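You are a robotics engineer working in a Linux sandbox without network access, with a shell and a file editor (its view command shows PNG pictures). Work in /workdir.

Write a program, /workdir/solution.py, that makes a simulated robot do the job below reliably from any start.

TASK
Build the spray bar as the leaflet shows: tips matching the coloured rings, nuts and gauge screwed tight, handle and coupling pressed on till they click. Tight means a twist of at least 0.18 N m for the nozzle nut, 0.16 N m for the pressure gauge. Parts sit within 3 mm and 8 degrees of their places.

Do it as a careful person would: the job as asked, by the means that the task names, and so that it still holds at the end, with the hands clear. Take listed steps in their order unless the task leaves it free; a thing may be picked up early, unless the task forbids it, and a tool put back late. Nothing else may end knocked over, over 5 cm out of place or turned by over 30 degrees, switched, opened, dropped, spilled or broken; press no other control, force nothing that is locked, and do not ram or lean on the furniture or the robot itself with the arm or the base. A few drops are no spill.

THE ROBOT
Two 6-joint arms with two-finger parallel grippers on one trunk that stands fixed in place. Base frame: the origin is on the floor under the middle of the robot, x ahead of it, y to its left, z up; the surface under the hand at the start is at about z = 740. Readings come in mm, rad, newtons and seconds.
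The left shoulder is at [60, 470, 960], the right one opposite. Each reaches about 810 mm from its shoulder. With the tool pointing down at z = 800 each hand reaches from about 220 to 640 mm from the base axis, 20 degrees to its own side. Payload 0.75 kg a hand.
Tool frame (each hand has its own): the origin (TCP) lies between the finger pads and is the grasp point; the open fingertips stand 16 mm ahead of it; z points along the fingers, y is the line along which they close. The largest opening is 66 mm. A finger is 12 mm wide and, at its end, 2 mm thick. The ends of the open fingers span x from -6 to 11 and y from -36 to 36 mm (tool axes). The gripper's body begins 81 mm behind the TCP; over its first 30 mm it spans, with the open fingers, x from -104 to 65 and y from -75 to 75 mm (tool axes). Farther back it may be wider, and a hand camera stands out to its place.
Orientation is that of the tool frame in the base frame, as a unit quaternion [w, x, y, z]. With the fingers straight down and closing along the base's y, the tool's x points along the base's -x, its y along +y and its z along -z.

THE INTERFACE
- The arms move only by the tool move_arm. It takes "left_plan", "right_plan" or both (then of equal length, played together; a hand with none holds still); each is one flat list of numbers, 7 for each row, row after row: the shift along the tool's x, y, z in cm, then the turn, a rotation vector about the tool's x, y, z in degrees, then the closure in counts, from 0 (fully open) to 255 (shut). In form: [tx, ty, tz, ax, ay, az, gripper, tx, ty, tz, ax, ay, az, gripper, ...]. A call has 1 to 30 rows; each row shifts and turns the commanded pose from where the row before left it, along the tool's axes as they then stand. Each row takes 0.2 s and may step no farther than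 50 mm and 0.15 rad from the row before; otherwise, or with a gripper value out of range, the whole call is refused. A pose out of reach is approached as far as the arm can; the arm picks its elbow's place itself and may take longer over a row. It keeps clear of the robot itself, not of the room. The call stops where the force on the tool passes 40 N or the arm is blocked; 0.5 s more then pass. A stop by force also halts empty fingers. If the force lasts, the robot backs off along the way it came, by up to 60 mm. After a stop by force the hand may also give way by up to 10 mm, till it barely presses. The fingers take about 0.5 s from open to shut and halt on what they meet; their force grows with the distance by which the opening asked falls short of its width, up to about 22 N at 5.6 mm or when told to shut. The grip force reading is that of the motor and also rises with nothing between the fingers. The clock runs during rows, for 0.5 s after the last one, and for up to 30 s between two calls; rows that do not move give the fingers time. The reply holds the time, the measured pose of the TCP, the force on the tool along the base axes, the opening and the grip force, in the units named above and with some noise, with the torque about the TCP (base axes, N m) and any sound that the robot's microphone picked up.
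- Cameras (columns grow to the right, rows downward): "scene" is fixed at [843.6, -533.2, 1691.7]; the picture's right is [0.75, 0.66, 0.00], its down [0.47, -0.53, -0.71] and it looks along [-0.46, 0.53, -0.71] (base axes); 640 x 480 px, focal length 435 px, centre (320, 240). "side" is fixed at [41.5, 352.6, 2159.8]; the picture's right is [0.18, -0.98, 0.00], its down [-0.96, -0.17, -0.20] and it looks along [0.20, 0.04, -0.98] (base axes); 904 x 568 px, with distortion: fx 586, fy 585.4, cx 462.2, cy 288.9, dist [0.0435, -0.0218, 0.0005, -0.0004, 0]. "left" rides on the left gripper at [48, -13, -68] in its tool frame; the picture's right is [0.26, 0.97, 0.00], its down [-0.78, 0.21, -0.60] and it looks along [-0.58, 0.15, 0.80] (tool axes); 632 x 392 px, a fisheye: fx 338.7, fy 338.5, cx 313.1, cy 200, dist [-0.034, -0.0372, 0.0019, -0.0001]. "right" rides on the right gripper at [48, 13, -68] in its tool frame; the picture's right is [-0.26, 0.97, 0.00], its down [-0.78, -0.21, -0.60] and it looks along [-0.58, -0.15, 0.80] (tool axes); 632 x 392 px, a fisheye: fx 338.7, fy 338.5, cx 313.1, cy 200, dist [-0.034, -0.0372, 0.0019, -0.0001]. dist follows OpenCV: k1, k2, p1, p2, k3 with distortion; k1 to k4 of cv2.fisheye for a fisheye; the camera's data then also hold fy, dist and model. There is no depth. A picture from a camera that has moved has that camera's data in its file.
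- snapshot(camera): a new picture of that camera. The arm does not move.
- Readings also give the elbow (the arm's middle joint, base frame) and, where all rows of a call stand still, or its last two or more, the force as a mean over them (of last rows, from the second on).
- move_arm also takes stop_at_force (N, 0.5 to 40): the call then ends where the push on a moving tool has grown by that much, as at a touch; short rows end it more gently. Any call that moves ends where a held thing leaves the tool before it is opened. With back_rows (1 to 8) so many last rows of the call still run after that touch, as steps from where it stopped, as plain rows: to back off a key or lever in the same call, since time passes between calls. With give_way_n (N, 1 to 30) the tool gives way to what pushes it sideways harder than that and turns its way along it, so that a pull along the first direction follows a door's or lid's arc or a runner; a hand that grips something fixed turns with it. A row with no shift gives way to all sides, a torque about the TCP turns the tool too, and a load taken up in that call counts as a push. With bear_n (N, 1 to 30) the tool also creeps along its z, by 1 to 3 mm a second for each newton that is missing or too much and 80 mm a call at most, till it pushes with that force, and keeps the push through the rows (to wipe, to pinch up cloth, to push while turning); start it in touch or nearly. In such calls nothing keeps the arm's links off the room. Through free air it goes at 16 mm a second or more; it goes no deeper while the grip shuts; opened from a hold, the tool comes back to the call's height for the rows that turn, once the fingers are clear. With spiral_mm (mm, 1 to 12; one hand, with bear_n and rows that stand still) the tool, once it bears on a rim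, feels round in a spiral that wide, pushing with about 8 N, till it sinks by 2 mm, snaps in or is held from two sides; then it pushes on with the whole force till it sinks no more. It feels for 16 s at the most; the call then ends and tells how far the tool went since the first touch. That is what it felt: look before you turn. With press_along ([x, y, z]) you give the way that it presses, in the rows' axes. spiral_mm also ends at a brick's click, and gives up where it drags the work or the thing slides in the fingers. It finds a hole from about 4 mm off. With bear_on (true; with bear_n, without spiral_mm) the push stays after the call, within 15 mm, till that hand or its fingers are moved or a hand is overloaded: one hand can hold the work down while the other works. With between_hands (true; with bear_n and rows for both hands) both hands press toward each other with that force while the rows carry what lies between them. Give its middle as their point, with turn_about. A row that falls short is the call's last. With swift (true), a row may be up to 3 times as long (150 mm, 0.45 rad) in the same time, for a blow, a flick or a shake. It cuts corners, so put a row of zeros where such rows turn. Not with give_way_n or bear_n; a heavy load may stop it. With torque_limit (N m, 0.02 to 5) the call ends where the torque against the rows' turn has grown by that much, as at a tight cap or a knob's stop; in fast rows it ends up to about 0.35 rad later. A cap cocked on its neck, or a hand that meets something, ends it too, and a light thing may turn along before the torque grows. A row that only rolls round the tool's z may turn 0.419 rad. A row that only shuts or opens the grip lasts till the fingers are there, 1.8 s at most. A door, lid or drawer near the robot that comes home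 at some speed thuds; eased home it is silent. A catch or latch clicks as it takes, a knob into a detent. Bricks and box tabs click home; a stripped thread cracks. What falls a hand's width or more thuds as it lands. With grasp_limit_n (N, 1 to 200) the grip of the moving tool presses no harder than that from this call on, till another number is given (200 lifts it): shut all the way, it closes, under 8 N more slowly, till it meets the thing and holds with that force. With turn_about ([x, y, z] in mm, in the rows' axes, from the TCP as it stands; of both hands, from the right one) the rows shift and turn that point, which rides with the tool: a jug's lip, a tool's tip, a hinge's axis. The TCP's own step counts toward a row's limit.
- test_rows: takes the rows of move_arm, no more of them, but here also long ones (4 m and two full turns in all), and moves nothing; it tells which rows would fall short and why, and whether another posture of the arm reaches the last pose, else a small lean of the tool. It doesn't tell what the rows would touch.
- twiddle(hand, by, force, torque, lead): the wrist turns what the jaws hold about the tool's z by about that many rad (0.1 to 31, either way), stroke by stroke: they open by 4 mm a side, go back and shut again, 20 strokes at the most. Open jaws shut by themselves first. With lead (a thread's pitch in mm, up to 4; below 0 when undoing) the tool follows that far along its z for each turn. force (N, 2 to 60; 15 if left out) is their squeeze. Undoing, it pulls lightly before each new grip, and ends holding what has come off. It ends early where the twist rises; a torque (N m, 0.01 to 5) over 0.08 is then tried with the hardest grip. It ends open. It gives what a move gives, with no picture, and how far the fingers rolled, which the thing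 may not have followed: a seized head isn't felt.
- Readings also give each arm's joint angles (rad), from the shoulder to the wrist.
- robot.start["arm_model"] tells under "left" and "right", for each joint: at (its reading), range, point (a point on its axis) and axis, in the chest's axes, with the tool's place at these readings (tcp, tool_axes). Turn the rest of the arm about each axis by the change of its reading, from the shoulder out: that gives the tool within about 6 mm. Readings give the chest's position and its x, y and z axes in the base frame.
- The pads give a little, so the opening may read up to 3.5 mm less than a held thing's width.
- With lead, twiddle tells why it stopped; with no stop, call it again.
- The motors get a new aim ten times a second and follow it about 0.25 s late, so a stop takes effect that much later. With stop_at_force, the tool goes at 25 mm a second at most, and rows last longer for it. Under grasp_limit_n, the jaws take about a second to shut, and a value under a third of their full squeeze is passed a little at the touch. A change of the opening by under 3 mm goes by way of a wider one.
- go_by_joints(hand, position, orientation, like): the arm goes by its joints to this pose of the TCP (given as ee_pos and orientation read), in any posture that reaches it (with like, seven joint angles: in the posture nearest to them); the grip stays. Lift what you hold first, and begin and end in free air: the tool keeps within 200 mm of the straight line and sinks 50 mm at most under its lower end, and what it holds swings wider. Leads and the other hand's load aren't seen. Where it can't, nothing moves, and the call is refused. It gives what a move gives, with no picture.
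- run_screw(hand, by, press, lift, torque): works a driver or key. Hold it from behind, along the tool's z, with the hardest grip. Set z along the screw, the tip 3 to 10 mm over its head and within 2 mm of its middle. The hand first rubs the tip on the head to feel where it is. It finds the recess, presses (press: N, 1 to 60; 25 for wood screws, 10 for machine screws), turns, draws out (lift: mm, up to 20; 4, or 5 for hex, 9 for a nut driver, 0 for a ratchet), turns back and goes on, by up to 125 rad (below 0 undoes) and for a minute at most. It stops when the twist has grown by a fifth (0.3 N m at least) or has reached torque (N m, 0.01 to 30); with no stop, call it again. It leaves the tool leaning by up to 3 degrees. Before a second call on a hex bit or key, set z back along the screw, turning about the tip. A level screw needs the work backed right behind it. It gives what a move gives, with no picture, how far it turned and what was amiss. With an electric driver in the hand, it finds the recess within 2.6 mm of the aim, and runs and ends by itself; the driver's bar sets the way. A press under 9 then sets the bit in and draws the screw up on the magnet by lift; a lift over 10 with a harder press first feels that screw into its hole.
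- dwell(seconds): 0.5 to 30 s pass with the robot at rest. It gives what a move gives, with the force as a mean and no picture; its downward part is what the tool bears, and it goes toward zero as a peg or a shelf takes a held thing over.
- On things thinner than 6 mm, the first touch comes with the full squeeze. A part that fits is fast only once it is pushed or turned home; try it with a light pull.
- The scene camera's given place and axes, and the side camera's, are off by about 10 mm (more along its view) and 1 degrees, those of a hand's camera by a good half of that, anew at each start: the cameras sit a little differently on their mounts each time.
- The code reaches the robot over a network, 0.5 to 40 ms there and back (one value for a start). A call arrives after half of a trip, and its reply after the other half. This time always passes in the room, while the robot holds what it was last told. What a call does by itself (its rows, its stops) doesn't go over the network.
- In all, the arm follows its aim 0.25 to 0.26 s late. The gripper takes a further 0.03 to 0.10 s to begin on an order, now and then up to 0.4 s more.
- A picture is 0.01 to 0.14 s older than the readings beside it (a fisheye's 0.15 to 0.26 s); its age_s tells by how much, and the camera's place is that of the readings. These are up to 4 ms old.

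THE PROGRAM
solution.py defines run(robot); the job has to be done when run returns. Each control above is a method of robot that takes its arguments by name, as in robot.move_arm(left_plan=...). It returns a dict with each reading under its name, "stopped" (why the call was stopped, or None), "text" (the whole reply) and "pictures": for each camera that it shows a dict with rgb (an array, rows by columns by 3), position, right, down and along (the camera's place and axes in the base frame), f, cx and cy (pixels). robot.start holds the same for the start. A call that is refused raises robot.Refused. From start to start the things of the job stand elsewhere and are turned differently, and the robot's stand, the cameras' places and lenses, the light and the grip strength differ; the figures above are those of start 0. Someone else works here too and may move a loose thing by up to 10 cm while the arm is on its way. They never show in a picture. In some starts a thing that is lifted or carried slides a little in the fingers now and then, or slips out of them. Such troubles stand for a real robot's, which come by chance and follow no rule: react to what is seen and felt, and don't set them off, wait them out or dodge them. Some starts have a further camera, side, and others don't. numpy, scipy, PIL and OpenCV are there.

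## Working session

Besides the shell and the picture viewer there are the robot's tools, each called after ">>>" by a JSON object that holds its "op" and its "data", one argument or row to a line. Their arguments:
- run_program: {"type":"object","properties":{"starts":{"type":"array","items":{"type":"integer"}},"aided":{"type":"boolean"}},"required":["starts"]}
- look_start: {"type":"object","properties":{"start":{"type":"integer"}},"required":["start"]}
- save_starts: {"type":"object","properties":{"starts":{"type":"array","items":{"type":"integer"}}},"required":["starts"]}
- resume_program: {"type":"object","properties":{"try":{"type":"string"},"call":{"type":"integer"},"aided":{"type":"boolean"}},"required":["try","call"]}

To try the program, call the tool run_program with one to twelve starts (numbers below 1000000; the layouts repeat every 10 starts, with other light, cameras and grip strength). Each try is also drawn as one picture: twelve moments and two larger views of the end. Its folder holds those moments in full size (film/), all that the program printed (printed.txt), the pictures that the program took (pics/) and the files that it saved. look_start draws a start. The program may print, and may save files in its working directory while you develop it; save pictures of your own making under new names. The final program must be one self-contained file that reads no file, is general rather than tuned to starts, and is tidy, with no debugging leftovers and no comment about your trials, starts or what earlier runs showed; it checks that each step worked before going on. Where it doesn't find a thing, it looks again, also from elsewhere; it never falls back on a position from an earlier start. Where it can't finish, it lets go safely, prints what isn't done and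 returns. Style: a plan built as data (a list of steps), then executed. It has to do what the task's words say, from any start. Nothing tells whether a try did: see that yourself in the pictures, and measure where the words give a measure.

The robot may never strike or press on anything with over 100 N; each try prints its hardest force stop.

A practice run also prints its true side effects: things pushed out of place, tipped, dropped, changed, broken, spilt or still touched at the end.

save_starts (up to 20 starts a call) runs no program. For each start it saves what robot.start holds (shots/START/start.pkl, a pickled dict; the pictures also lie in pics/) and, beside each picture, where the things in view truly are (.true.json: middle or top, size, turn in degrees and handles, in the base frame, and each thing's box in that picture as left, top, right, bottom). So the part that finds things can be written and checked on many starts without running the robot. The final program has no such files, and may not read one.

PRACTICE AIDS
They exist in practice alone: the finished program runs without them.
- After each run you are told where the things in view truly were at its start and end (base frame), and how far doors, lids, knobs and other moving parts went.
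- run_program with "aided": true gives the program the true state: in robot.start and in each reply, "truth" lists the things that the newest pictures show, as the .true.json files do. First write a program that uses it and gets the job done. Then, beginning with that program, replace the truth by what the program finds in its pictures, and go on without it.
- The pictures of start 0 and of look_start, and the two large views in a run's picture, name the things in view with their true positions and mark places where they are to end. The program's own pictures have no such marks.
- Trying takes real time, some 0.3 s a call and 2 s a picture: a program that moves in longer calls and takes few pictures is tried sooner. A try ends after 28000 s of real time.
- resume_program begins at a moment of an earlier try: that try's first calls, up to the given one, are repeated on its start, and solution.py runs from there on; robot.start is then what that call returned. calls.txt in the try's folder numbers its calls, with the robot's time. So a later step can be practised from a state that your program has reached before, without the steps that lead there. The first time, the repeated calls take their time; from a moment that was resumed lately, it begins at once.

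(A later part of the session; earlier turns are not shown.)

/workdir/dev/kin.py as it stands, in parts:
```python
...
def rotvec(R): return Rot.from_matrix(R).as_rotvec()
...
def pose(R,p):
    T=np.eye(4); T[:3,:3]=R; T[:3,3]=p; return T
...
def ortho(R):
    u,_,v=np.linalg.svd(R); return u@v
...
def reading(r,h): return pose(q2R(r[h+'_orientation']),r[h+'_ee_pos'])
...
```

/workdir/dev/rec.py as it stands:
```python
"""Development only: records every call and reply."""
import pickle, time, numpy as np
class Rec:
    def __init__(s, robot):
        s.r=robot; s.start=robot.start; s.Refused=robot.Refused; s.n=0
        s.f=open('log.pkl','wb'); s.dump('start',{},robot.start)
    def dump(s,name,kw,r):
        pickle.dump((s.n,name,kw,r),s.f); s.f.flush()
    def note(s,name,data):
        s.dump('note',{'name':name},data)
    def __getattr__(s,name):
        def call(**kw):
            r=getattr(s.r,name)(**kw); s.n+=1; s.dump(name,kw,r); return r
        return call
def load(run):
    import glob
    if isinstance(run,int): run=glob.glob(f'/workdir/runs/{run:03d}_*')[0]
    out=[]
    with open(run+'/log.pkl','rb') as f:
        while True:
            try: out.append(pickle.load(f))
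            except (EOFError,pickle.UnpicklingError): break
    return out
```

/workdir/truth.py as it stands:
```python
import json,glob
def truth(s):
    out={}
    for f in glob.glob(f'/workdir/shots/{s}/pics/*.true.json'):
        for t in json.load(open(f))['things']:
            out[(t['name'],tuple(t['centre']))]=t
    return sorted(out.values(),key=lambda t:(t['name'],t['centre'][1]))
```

```bash
cd /workdir/dev && cat > an2.py <<'E'
from rec import load
from kin import *
np.set_printoptions(precision=2,suppress=True,linewidth=200)
L=load('/workdir/runs/004_start0')
k=0
for n,name,kw,r in L:
    if name in('move_arm','dwell'):
        k+=1
        if k<24: print(name[:4],r['time'],r['left_ee_pos'],r['left_joint angles'],r['left_force'],r['left_torque'],'|',r['right_ee_pos'],r['right_force'])
print([ (n,r['text']) for n,name,kw,r in L if name=='dwell'][0][1][-400:])
E
python3 an2.py; pip list 2>/dev/null; python3 -c "
import pkgutil; print([m.name for m in pkgutil.iter_modules() if 'site' in str(m.module_finder)])"; which gcc cc g++
```

```text
move 2.0 [329.2, 399.0, 1000.9] [0.251, -0.237, 0.0, 2.026, 0.009, 1.361, 0.253] [7.8, -1.8, 2.9] [0.16, 0.17, -0.01] | [329.4, -125.4, 982.8] [-2.3, -3.9, -2.5]
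move 4.5 [328.8, 398.8, 1000.5] [0.251, -0.239, 0.0, 2.03, 0.009, 1.361, 0.253] [7.2, -2.1, 2.1] [0.16, 0.18, -0.05] | [398.2, -310.7, 901.7] [3.5, 1.4, 4.1]
dwel 5.5 [328.7, 398.8, 1000.4] [0.251, -0.239, 0.0, 2.03, 0.009, 1.36, 0.253] [7.4, -2.5, 2.5] [0.13, 0.14, -0.02] | [398.0, -310.6, 901.5] [2.7, 1.1, 3.4]
move 8.6 [328.4, 398.9, 1000.3] [0.251, -0.239, 0.0, 2.032, 0.01, 1.36, 0.253] [6.2, -2.0, 1.5] [0.1, 0.12, -0.01] | [461.9, -118.3, 938.5] [-15.0, -12.6, -2.7]
dwel 9.6 [328.4, 398.9, 1000.3] [0.251, -0.241, 0.0, 2.032, 0.01, 1.36, 0.253] [6.5, -1.9, 1.3] [0.1, 0.14, 0.0] | [462.2, -118.1, 938.8] [-14.9, -12.8, -3.9]
move 11.1 [328.3, 398.9, 1000.3] [0.251, -0.241, 0.0, 2.032, 0.01, 1.36, 0.253] [5.5, -1.3, 1.4] [0.1, 0.12, 0.0] | [358.0, -251.7, 911.1] [9.1, 6.5, -0.8]
dwel 12.1 [328.2, 399.2, 1000.0] [0.251, -0.241, 0.0, 2.032, 0.01, 1.36, 0.253] [4.6, -1.6, 1.8] [0.1, 0.14, 0.01] | [357.4, -252.4, 911.0] [9.1, 7.6, 0.0]
move 13.8 [328.1, 399.2, 1000.0] [0.251, -0.241, 0.0, 2.033, 0.01, 1.36, 0.253] [4.5, -1.0, 0.4] [0.08, 0.07, 0.03] | [330.9, -67.6, 956.5] [-8.7, -10.3, -3.4]
dwel 14.8 [328.1, 399.2, 1000.0] [0.251, -0.241, 0.0, 2.033, 0.01, 1.36, 0.253] [4.4, -0.5, -0.4] [0.07, 0.07, 0.0] | [331.0, -67.5, 956.5] [-6.4, -6.7, -0.9]
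move 16.5 [328.0, 399.2, 1000.0] [0.251, -0.241, 0.0, 2.033, 0.01, 1.36, 0.253] [3.3, -1.9, 0.2] [0.11, 0.11, 0.0] | [490.4, -232.1, 934.3] [-13.2, -7.4, -2.6]
dwel 17.5 [328.0, 399.3, 1000.0] [0.251, -0.243, 0.0, 2.033, 0.01, 1.36, 0.253] [3.5, -1.5, -0.3] [0.07, 0.06, -0.02] | [490.7, -231.9, 934.6] [-12.5, -6.5, -2.9]
move 19.0 [327.9, 399.3, 1000.0] [0.251, -0.243, 0.0, 2.033, 0.01, 1.36, 0.253] [4.2, -1.3, -0.1] [0.1, 0.06, 0.02] | [314.1, -194.8, 955.9] [9.0, 8.2, 1.2]
dwel 20.0 [327.9, 399.3, 1000.0] [0.251, -0.243, 0.0, 2.033, 0.01, 1.36, 0.253] [4.0, -0.2, 0.4] [0.06, 0.05, -0.01] | [313.7, -195.3, 955.5] [7.4, 7.2, 0.7]
move 21.1 [327.9, 399.3, 1000.0] [0.251, -0.243, 0.0, 2.033, 0.01, 1.36, 0.253] [3.7, -1.4, -0.9] [0.11, 0.04, 0.0] | [397.9, -135.6, 892.5] [-8.5, -9.7, -1.9]
dwel 22.1 [327.9, 399.3, 1000.1] [0.251, -0.243, 0.0, 2.033, 0.01, 1.36, 0.253] [3.1, -1.1, 0.8] [0.06, 0.03, -0.01] | [399.3, -135.2, 892.9] [-8.6, -9.8, -1.5]
move 23.4 [327.8, 399.3, 1000.1] [0.251, -0.243, 0.0, 2.033, 0.01, 1.36, 0.253] [3.8, -0.9, 0.0] [0.09, 0.05, 0.01] | [345.2, -268.0, 932.0] [8.0, 6.7, 0.1]
dwel 24.5 [327.8, 399.3, 1000.1] [0.251, -0.243, 0.0, 2.033, 0.01, 1.36, 0.253] [3.3, -2.1, -0.4] [0.09, 0.07, -0.01] | [344.3, -268.7, 931.4] [8.9, 7.1, 0.6]
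move 25.8 [327.8, 399.3, 1000.1] [0.251, -0.243, 0.0, 2.033, 0.01, 1.36, 0.253] [2.7, -1.1, -0.3] [0.0, 0.02, -0.04] | [458.1, -213.9, 961.3] [-11.0, -6.8, -3.1]
dwel 26.8 [327.8, 399.3, 1000.2] [0.251, -0.244, 0.0, 2.033, 0.01, 1.36, 0.253] [3.9, -1.9, -0.9] [0.02, 0.03, 0.0] | [459.1, -213.4, 961.9] [-10.6, -5.9, -2.0]
move 29.3 [327.7, 399.3, 1000.2] [0.251, -0.244, 0.0, 2.035, 0.01, 1.358, 0.253] [2.4, -0.4, -0.2] [0.02, 0.04, 0.0] | [309.7, -275.1, 966.6] [8.6, 7.0, -0.4]
dwel 30.3 [327.7, 399.3, 1000.2] [0.251, -0.244, 0.0, 2.035, 0.01, 1.358, 0.253] [2.3, -1.1, 0.5] [0.04, 0.04, -0.01] | [309.0, -275.6, 966.3] [8.1, 6.7, -1.1]
move 31.2 [327.7, 399.3, 1000.3] [0.251, -0.244, 0.0, 2.035, 0.01, 1.358, 0.253] [2.6, 0.0, -0.1] [0.03, 0.02, 0.0] | [290.3, -207.9, 955.8] [-6.8, -7.7, -1.5]
dwel 32.2 [327.7, 399.3, 1000.3] [0.251, -0.244, 0.0, 2.035, 0.01, 1.358, 0.253] [1.7, -0.9, 0.4] [0.04, 0.05, 0.02] | [291.3, -206.2, 956.5] [-3.7, -3.9, -0.4]
 901.5]
right_orientation: [0.02, -0.635, 0.77, 0.061]
right_force: [2.7, 1.1, 3.4]
right_mean force: [2.89, 1.02, 4.18]
right_torque: [-0.19, 0.27, 0.07]
right_width: 65.9
right_gripper_force: 0.0
right_joint angles: [0.374, 0.173, 0.0, 1.904, 0.145, 1.07, -1.075]
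right_elbow: [162.9, -430.0, 1245.0]
chest position: [0.0, 0.2, 960.0]
chest axes: [[1.0, 0.0, 0.0], [0.0, 1.0, 0.0], [0.0, 0.0, 1.0]]
['OpenGL', 'PIL', 'absl', 'etils', 'fsspec', 'glfw', 'importlib_resources', 'mujoco', 'numpy', 'scipy', 'typing_extensions', 'zipp']which: no gcc in (/usr/local/sbin:/usr/local/bin:/usr/sbin:/usr/bin:/sbin:/bin)
which: no cc in (/usr/local/sbin:/usr/local/bin:/usr/sbin:/usr/bin:/sbin:/bin)
which: no g++ in (/usr/local/sbin:/usr/local/bin:/usr/sbin:/usr/bin:/sbin:/bin)
```

```bash
cd /workdir/dev && cat > cam0.py <<'E'
import numpy as np, cv2
from kin import *
class Cam:
    def __init__(s,p):
        s.rgb=p['rgb']; s.f=np.array([p['f'],p.get('fy',p['f'])]); s.c=np.array([p['cx'],p['cy']])
        s.k=np.array(p.get('dist',np.zeros(5))); s.fish=p.get('model')=='fisheye'
        s.T=pose(ortho(np.array([p['right'],p['down'],p['along']]).T),p['position'])
    def pix(s,X):
        if s.fish:
            r=np.hypot(X[...,0],X[...,1])+1e-9; t=np.arctan2(r,X[...,2]); t2=t*t; k=s.k
            return X[...,:2]*(t*(1+t2*(k[0]+t2*(k[1]+t2*(k[2]+t2*k[3]))))/r)[...,None]*s.f+s.c
        x=X[...,0]/X[...,2];y=X[...,1]/X[...,2];r2=x*x+y*y;k=s.k;g=1+k[0]*r2+k[1]*r2*r2
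        return np.stack([x*g+2*k[2]*x*y+k[3]*(r2+2*x*x),y*g+k[2]*(r2+2*y*y)+2*k[3]*x*y],-1)*s.f+s.c
    def project(s,P,T=None):
        T=s.T if T is None else T
        return s.pix((np.asarray(P,float)-T[:3,3])@T[:3,:3])
    def rect(s,z,x0,x1,y0,y1,res,T=None):
        X,Y=np.meshgrid(np.arange(x1,x0,-res),np.arange(y1,y0,-res),indexing='ij')
        uv=s.project(np.stack([X,Y,np.full(X.shape,z)],-1),T).astype(np.float32)
        return cv2.remap(s.rgb,uv[...,0],uv[...,1],cv2.INTER_CUBIC)
E
cat > an3.py <<'E'
from rec import load
from cam0 import *
from PIL import Image
import sys; sys.path.insert(0,'..')
from truth import truth
L=load('/workdir/runs/004_start0')
c=Cam([r for n,name,kw,r in L if name=='snapshot' and kw['camera']=='side'][0]['pictures']['side'])
im=c.rect(756,200,800,-600,500,0.625)
for t in truth(0):
    x,y,_=t['centre']; cv2.drawMarker(im,(int((500-y)*1.6),int((800-x)*1.6)),(255,0,255),cv2.MARKER_CROSS,8)
Image.fromarray(im).save('../v/a.png')
E
python3 an3.py
```

```text
(no output)
```

View /workdir/v/a.png

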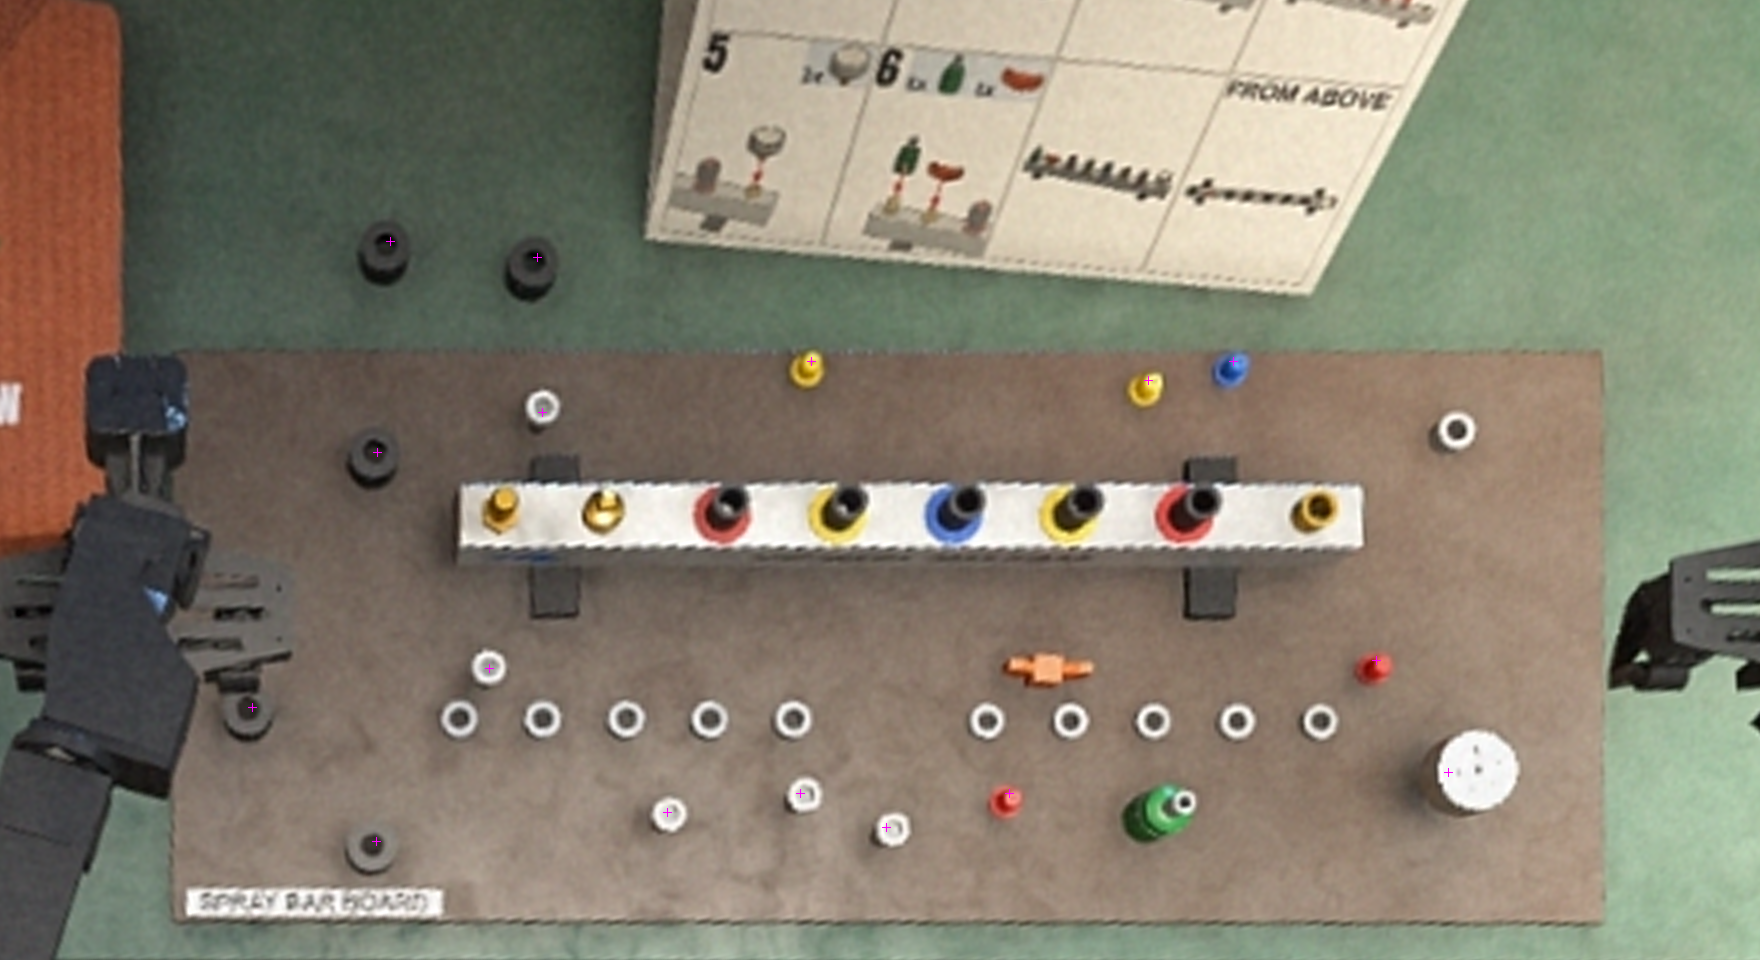

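```bash
cd /workdir/dev && cat > ba.py <<'E'
"""Offline bundle adjustment: dimensions, true camera poses."""
from rec import load
from cam0 import *
import sys,pickle; sys.path.insert(0,'..')
from truth import truth
from PIL import Image
from scipy.ndimage import map_coordinates
np.set_printoptions(precision=2,suppress=True,linewidth=200)
G=dict(hx=-113.,hy0=85.,hp=52.,hy1=-36.,hz1=8.,hz2=8.,hr=10.5,hi=5.8,hr2=10.5,hi2=5.8,gx=68.,gy=-330.,gz=14.,gr=11.,gi=6.5,
  np_=70.,bz=42.,rr=16.,rz=44.,nr=9.5,ni=6.2,nz=70.,py=-220.,pz=56.,pr=10.5,pi=7.,iy=276.,iz=72.,ir=7.,
  sr=9.5,si=6.,sz=33.,sz1=24.,ss=5.,tr=9.5,tz0=6.,tz1=8.,tc=6.,tt=5.,ur=15.,ui=7.,Gr=25.,Gz=22.)
def prims(g,T):
    """(frame, x,y, profile[(r,z)], marks[(r,z)]) frame 0 = board, 1 = world"""
    o=[]
    for i in range(5):
        o.append((0,g['hx'],g['hy0']+i*g['hp'],[(g['hr'],0),(g['hr'],g['hz1'])],[(g['hr'],g['hz1']),(g['hi'],g['hz1'])]))
        o.append((0,g['hx'],g['hy1']-i*g['hp'],[(g['hr2'],0),(g['hr2'],g['hz2'])],[(g['hr2'],g['hz2']),(g['hi2'],g['hz2'])]))
        o.append((0,0,(i-2)*g['np_'],[(g['rr'],g['rz']-1),(g['rr'],g['rz']),(g['nr'],g['rz']),(g['nr'],g['nz'])],[(g['rr'],g['rz']),(g['nr'],g['rz']),(g['nr'],g['nz']),(g['ni'],g['nz'])]))
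    o.append((0,g['gx'],g['gy'],[(g['gr'],0),(g['gr'],g['gz'])],[(g['gr'],g['gz']),(g['gi'],g['gz'])]))
    o.append((0,0,g['py'],[(g['pr'],g['bz']),(g['pr'],g['pz'])],[(g['pr'],g['pz']),(g['pi'],g['pz']),(g['pr'],g['bz'])]))
    o.append((0,0,g['iy'],[(g['ir'],g['bz']+8),(g['ir'],g['iz'])],[(g['ir'],g['iz'])]))
    for t in T:
        x,y,_=t['centre']; z=t['foot_top_z'][0]; n=t['name']
        if t['tilt']: continue
        if 'strainer' in n: pr=[(g['ss'],0),(g['ss'],g['sz1']),(g['sr'],g['sz1']),(g['sr'],g['sz'])]; mk=[(g['sr'],g['sz']),(g['si'],g['sz'])]
        elif 'tip' in n: pr=[(g['tr'],g['tz0']),(g['tr'],g['tz1']),(g['tc'],g['tz1']),(g['tt'],22)]; mk=[(g['tr'],g['tz0']),(g['tr'],g['tz1']),(g['tt'],22)]
        elif 'nut' in n: pr=[(g['ur'],0),(g['ur'],24)]; mk=[(g['ur'],0),(g['ur'],24),(g['ui'],24)]
        else: pr=[(g['Gr'],g['Gz']),(g['Gr'],46)]; mk=[(g['Gr'],g['Gz']),(g['Gr'],46)]
        o.append((1,x,y,[(r,h+z) for r,h in pr],[(r,h+z) for r,h in mk]))
    return o
A=np.arange(16)*np.pi/8; U=np.c_[np.cos(A),np.sin(A),0*A]; V=np.c_[-np.sin(A),np.cos(A),0*A]
def contour(pr,B,C,vis=False):
    Ps=[];Ts=[];ok=[];ids=[]
    Cb=(inv(B)@np.r_[C,1])[:3]
    for k,(fr,x,y,prof,marks) in enumerate(pr):
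        c=(Cb if fr==0 else C)-[x,y,0]
        P=[U*r+[0,0,z] for r,z in marks]; Tn=[V]*len(marks)
        for (r0,z0),(r1,z1) in zip(prof,prof[1:]):
            if z1-z0<5.5: continue
            s=(r1-r0)/(z1-z0); rho=np.hypot(c[0],c[1]); a=np.arccos(np.clip((r0+s*(c[2]-z0))/rho,-1,1)); b=np.arctan2(c[1],c[0])
            for an in(b+a,b-a):
                u=np.array([np.cos(an),np.sin(an),0]); p0=u*r0+[0,0,z0]; d=u*r1+[0,0,z1]-p0
                P.append(p0+np.array([.2,.4,.6,.8])[:,None]*d); Tn.append(np.tile(d/np.linalg.norm(d),(4,1)))
        P=np.vstack(P);Tn=np.vstack(Tn)
        if vis:
            d=c-P; d/=np.linalg.norm(d,axis=1)[:,None]; Q=P[:,None]+d[:,None]*np.arange(0.7,50,0.7)[:,None]
            pf=np.array(prof); rad=np.interp(Q[...,2],pf[:,1]+1e-6*np.arange(len(pf)),pf[:,0],left=0,right=0)
            ok.append(~(np.hypot(Q[...,0],Q[...,1])<rad-0.15).any(1))
        P=P+[x,y,0]
        if fr==0: P=P@B[:3,:3].T+B[:3,3]; Tn=Tn@B[:3,:3].T
        Ps.append(P);Ts.append(Tn);ids.append(np.full(len(P),k))
    return (np.vstack(Ps),np.vstack(Ts),np.concatenate(ok),np.concatenate(ids)) if vis else np.vstack(Ps)
def fmask(h):
    m=np.ones((392,632),np.uint8)
    if h=='right': polys=[[(0,265),(188,152),(207,180),(180,392),(0,392)],[(394,98),(540,122),(632,125),(632,392),(480,392),(396,135)]]
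    else: polys=[[(0,150),(40,162),(220,113),(220,145),(125,392),(0,392)],[(425,165),(550,272),(632,272),(632,392),(430,392),(408,192)]]
    for p in polys: cv2.fillPoly(m,[np.array(p)],0)
    yy,xx=np.mgrid[:392,:632]; m[np.hypot(xx-313,yy-200)>322]=0
    m[:3]=0;m[-3:]=0;m[:,:3]=0;m[:,-3:]=0
    return m
def inside(m,uv):
    u=np.clip(np.round(uv[...,0]).astype(int),0,631);v=np.clip(np.round(uv[...,1]).astype(int),0,391); return m[v,u]>0
def perturb(T,d): return T@pose(rot(d[3:]),d[:3])
def measure(c,T,P,Tn,R):
    uv=c.project(P,T); t=c.project(P+0.1*Tn,T)-uv; t/=np.linalg.norm(t,axis=1)[:,None]+1e-12; n=np.c_[-t[:,1],t[:,0]]
    s=np.arange(-R-.5,R+.51,0.25); xy=(uv[:,None]+n[:,None]*s[:,None]).astype(np.float32)
    I=cv2.remap(c.img,xy[...,0],xy[...,1],cv2.INTER_CUBIC); g=np.linalg.norm(I[:,4:]-I[:,:-4],axis=2); s=s[2:-2]
    w=g*np.exp(-0.5*(s/(0.6*R))**2); pk=np.zeros_like(g,bool); pk[:,1:-1]=(g[:,1:-1]>=g[:,2:])&(g[:,1:-1]>g[:,:-2])
    k=np.clip((w*pk).argmax(1),1,len(s)-2); i=np.arange(len(P)); a,b,d=g[i,k-1],g[i,k],g[i,k+1]
    off=s[k]+0.25*np.clip(0.5*(a-d)/(a-2*b+d-1e-9),-1,1)
    return uv+n*off[:,None],n,np.minimum(b/25,1)*pk.any(1)
def fitcam(c,T,P,Tn,Rs=(5,4,3,2,2,1.5)):
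    for R in Rs:
        m,n,w=measure(c,T,P,Tn,R)
        for _ in range(3):
            r=((c.project(P,T)-m)*n).sum(1); J=np.array([((c.project(P,perturb(T,e))-m)*n).sum(1)-r for e in np.eye(6)*1e-4]).T*1e4
            W=w/(1+(r/(0.3*R))**2); T=perturb(T,-np.linalg.solve((J.T*W)@J+np.diag([.01]*3+[100]*3),(J.T*W)@r))
    return T,(w*np.exp(-r**2/0.5)).mean()
def draw(c,T,P,s=2):
    im=cv2.resize(c.rgb,None,fx=s,fy=s,interpolation=cv2.INTER_CUBIC)
    for u,v in (c.project(P,T)+.5)*s-.5: cv2.circle(im,(int(round(u)),int(round(v))),1,(255,0,255),-1)
    return im
def views(run):
    L=load('/workdir/runs/'+run); out=[]
    for n,name,kw,r in L:
        if name in('move_arm','dwell'): last=r
        if name=='snapshot' and kw['camera'] in('left','right'):
            h=kw['camera']; c=Cam(r['pictures'][h]); c.h=h; c.read=last; c.img=cv2.GaussianBlur(c.rgb.astype(np.float32),(0,0),0.5); c.mask=fmask(h); out.append(c)
    return out,L[0][3]
def visible(c,T,pr,B):
    P,Tn,ok,ids=contour(pr,B,T[:3,3],True); X=(P-T[:3,3])@T[:3,:3]
    return P,Tn,ok&inside(c.mask,c.project(P,T))&(X[:,2]>0.45*np.linalg.norm(X,axis=1)),ids
def coarse(c,pr,B):
    g=np.sqrt((cv2.Sobel(c.img,-1,1,0)**2+cv2.Sobel(c.img,-1,0,1)**2).sum(2)); g=np.minimum(g,300)*c.mask
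    g=(cv2.GaussianBlur(g,(0,0),2.5)-cv2.GaussianBlur(g,(0,0),12))*c.mask
    P,Tn,ok,ids=visible(c,c.T,pr,B); Q=P[ok][::3]
    W=reading(c.read,c.h)@np.array([0,0,-200,1.]); W=W[:3]
    a=np.radians(np.arange(-6,6.1,0.5)); best=[]
    for x in a:
        for y in a:
            Ts=[pose(R,W-R@W)@c.T for R in [rot([x,y,z]) for z in a[::2]]]
            X=np.array([(Q-T[:3,3])@T[:3,:3] for T in Ts]); uv=c.pix(X).astype(np.float32)
            s=cv2.remap(g,uv[...,0],uv[...,1],cv2.INTER_LINEAR).sum(1); best.append((s.max(),Ts[s.argmax()]))
    best.sort(key=lambda b:-b[0]); res=[]
    for _,T in best[:4]:
        P,Tn,ok,ids=visible(c,T,pr,B); res.append(fitcam(c,T,P[ok],Tn[ok],(8,8,6,6,5,4,3,2,2)))
    return max(res,key=lambda r:r[1])
if __name__=='__main__':
    Vs,st=views('004_start0'); B=pose(np.eye(3),[468,-82,748]); pr=prims(G,truth(0))
    res=[]
    for c in Vs:
        T,s=coarse(c,pr,B); res.append((T,s)); print(c.h,'%.2f'%s,T[:3,3]-c.T[:3,3],np.degrees(rotvec(T[:3,:3]@c.T[:3,:3].T)))
    pickle.dump(res,open('c0.pkl','wb'))
    ims=[]
    for i in (0,5,40,45):
        P,Tn,ok,ids=visible(Vs[i],res[i][0],pr,B); ims.append(draw(Vs[i],res[i][0],P[ok],1.5))
    Image.fromarray(np.vstack([np.hstack(ims[:2]),np.hstack(ims[2:])])).save('../v/a.png')
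E
time python3 ba.py | awk 'NR%3==1'
```

```text
right 0.40 [-3.54 -1.3  -0.66] [0.7  1.23 0.18]
right 0.48 [5.16 2.45 3.45] [-1.47  0.37  0.32]
right 0.32 [-6.44  4.11 -2.17] [-0.83 -0.82 -0.68]
right 0.47 [ 3.87  7.18 10.47] [-1.63  2.45 -0.14]
right 0.35 [-8.94  5.01 -0.52] [-0.92 -0.35 -1.33]
right 0.49 [5.15 1.28 4.46] [-1.72  0.24 -0.49]
right 0.41 [7.44 3.9  3.03] [-1.94  0.74  0.17]
right 0.51 [5.43 3.53 2.89] [-1.7   0.49  0.19]
right 0.41 [-3.11  4.04 -4.53] [-1.98 -1.43 -0.22]
right 0.48 [-1.14  7.37  6.37] [-1.47  0.47  0.07]
right 0.42 [-1.4   0.96  4.43] [-0.38  0.17  0.25]
right 0.56 [4.9  3.67 4.91] [-1.64  0.25 -0.36]
left 0.46 [-6.94 -9.89 -3.64] [ 1.48 -2.48 -1.02]
left 0.57 [-1.61 -6.49  3.1 ] [ 1.47 -1.59 -0.42]
left 0.40 [ -6.58 -10.41  -7.08] [ 1.05 -2.77 -0.43]
left 0.55 [-3.73 -8.25  1.61] [ 1.17 -1.88 -0.64]
left 0.60 [-4.88 -6.39  1.54] [ 1.36 -1.84 -0.11]
left 0.43 [-6.67 -2.85  0.65] [ 0.98 -2.19  0.08]
left 0.41 [-6.95  1.28 -5.84] [ 1.64 -3.2  -0.85]
left 0.66 [-4.39 -7.25  2.11] [ 1.66 -1.8   0.03]
left 0.55 [-8.11 -3.56  0.23] [ 1.67 -2.44 -0.41]
left 0.50 [-6.56 -4.11  0.74] [ 1.79 -2.28 -0.76]
left 0.56 [-2.7  -8.84  2.49] [ 1.68 -1.87 -0.54]
left 0.40 [-11.73  -2.33  -8.67] [ 1.08 -3.77 -0.34]
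real	0m23.815s
user	0m23.269s
sys	0m0.553s
```

View /workdir/v/a.png

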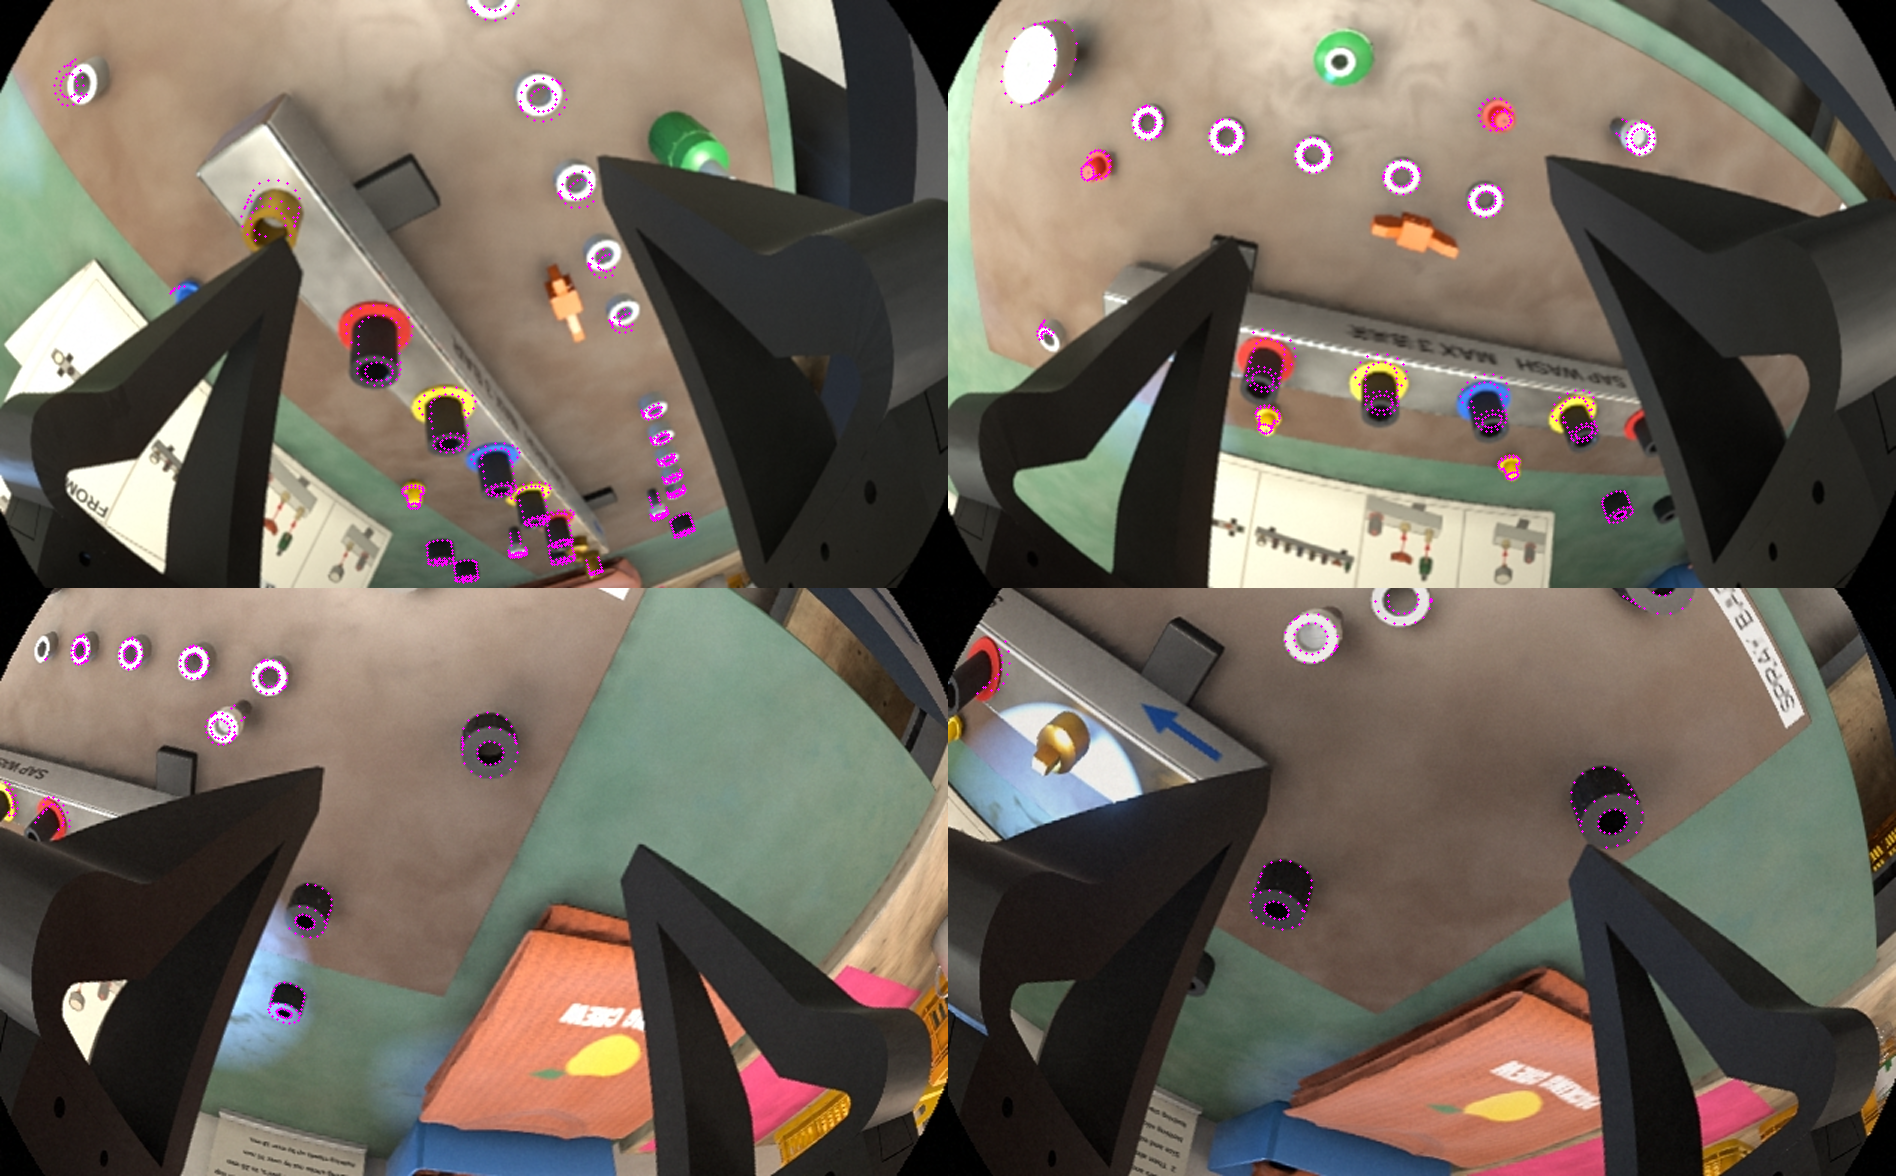

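```bash
cd /workdir/dev && cat > ba2.py <<'E'
from ba import *
import copy
def solve(run,s,G,B,Ts,fixed=(),its=(6,5,4,3,3,2,2,1.5,1.5)):
    Vs,st=views(run); T0=truth(s); G=dict(G); keys=[k for k in G if k not in fixed]; TT=copy.deepcopy(T0)
    intr=np.zeros(3); f0=Vs[0].f.copy(); k0=Vs[0].k.copy()
    ng=len(keys)+3+2*len(TT)+2
    def apply(x):
        g=dict(G); 
        for k,v in zip(keys,x): g[k]+=v
        b=x[len(keys):]; Bn=B@pose(rot([0,0,b[2]/300]),[b[0],b[1],0]); T=copy.deepcopy(TT)
        for i,t in enumerate(T): t['centre'][0]+=b[3+2*i]; t['centre'][1]+=b[4+2*i]
        return g,Bn,T
    for R in its:
        H=np.eye(ng)*0.3; bb=np.zeros(ng); back=[]; sc=[]
        for i,t in enumerate(TT):
            for a in range(2):
                j=len(keys)+3+2*i+a; H[j,j]+=100; bb[j]+=100*(t['centre'][a]-T0[i]['centre'][a])
        pr=prims(G,TT); alts=[]
        for j in range(len(keys)+3):
            x=np.zeros(ng); x[j]=0.01; g,Bn,T=apply(x); alts.append((prims(g,T),Bn))
        parts=[k for k,p in enumerate(pr) if p[0]==1]; up=[i for i,t in enumerate(TT) if not t['tilt']]
        for c,T in zip(Vs,Ts):
            c.f=f0*(1+intr[0]/300); c.k=k0+[intr[1]/300,0,0,0]
            P,Tn,ok,ids=visible(c,T,pr,B); P=P[ok];Tn=Tn[ok];ids=ids[ok]
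            m,n,w=measure(c,T,P,Tn,R); res=lambda P,T=T:((c.project(P,T)-m)*n).sum(1)
            r=res(P); Jc=np.array([res(P,perturb(T,e))-r for e in np.eye(6)*1e-4]).T*1e4
            Jg=np.zeros((len(P),ng))
            for j,(p,Bn) in enumerate(alts):
                Q=contour(p,Bn,T[:3,3])
                if len(Q)==len(ok): Jg[:,j]=(res(Q[ok])-r)*100
            for a in range(2):
                d=(res(P+np.eye(3)[a]*0.01)-r)*100
                for k,i in zip(parts,up): Jg[ids==k,len(keys)+3+2*i+a]=d[ids==k]
            c.f=c.f*(1+0.01/300); Jg[:,-2]=(res(P)-r)*100; c.f=f0*(1+intr[0]/300)
            c.k=c.k+[0.01/300,0,0,0]; Jg[:,-1]=(res(P)-r)*100; c.k=k0+[intr[1]/300,0,0,0]
            if R>2: Jg[:,-2:]=0
            W=w/(1+(r/(0.35*R))**2); sc.append((w*np.exp(-r**2/0.5)).mean())
            Hc=np.linalg.inv((Jc.T*W)@Jc+np.diag([.01]*3+[100]*3)); Hgc=(Jg.T*W)@Jc; bc=(Jc.T*W)@r
            H+=(Jg.T*W)@Jg-Hgc@Hc@Hgc.T; bb+=(Jg.T*W)@r-Hgc@Hc@bc; back.append((Hc,Hgc,bc))
        x=-np.linalg.solve(H,bb)*1.3; G,B,TT=apply(x); intr[:2]+=x[-2:]
        Ts=[perturb(T,-Hc@(bc+Hgc.T@x)) for T,(Hc,Hgc,bc) in zip(Ts,back)]
        print(R,np.mean(sc),np.min(sc),B[:3,3],intr,flush=True)
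    print({k:round(float(v),2) for k,v in G.items()}); print(np.degrees(rotvec(B[:3,:3])))
    return Vs,G,B,Ts,TT,sc
if __name__=='__main__':
    Ts=[r[0] for r in pickle.load(open('c0.pkl','rb'))]
    G.update(nz=73.,gx=66,pz=60,bz=44,gz=12)
    Vs,G,B,Ts,TT,sc=solve('004_start0',0,G,pose(np.eye(3),[468,-82,748]),Ts)
    pickle.dump((G,B,Ts,TT,sc),open('b0.pkl','wb'))
    pr=prims(G,TT); ims=[]
    for i in (0,7,41,45):
        P,Tn,ok,ids=visible(Vs[i],Ts[i],pr,B); ims.append(draw(Vs[i],Ts[i],P[ok],1.5))
    Image.fromarray(np.vstack([np.hstack(ims[:2]),np.hstack(ims[2:])])).save('../v/a.png')
E
time OMP_NUM_THREADS=1 python3 ba2.py
```

```text
6 0.406564454494843 0.2411318603622802 [468.76 -83.25 748.  ] [0. 0. 0.]
5 0.5052952555338001 0.28098637764436196 [469.2  -83.89 748.  ] [0. 0. 0.]
4 0.5591354762885037 0.33188928781867105 [469.49 -84.29 748.  ] [0. 0. 0.]
3 0.6061143046953185 0.38950896815915925 [469.79 -84.6  748.  ] [0. 0. 0.]
3 0.6424810550702449 0.4182015298284992 [469.98 -84.82 748.  ] [0. 0. 0.]
2 0.6847972100928217 0.49927498246679597 [470.02 -84.89 748.  ] [ 0.68 -0.36  0.  ]
2 0.7079438455159726 0.4870435881332895 [470.05 -84.95 748.  ] [ 0.78 -0.42  0.  ]
1.5 0.7352948746930692 0.5075596103421233 [470.03 -84.97 748.  ] [ 0.83 -0.46  0.  ]
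1.5 0.7529431202493365 0.5194589967497943 [469.99 -84.98 748.  ] [ 0.83 -0.47  0.  ]
{'hx': -114.94, 'hy0': 87.0, 'hp': 51.99, 'hy1': -34.98, 'hz1': 11.56, 'hz2': 7.58, 'hr': 10.87, 'hi': 6.49, 'hr2': 10.33, 'hi2': 5.79, 'gx': 64.89, 'gy': -324.73, 'gz': 13.74, 'gr': 10.97, 'gi': 6.11, 'np_': 69.99, 'bz': 49.76, 'rr': 17.55, 'rz': 51.61, 'nr': 10.81, 'ni': 6.82, 'nz': 77.21, 'py': -214.98, 'pz': 65.24, 'pr': 10.8, 'pi': 7.07, 'iy': 276.78, 'iz': 73.42, 'ir': 6.97, 'sr': 9.69, 'si': 5.61, 'sz': 32.26, 'sz1': 24.0, 'ss': 5.7, 'tr': 9.61, 'tz0': 8.37, 'tz1': 8.37, 'tc': 9.01, 'tt': 5.13, 'ur': 15.61, 'ui': 6.98, 'Gr': 23.98, 'Gz': 23.02}
[0.   0.   0.01]
real	1m2.917s
user	1m2.560s
sys	0m0.332s
```

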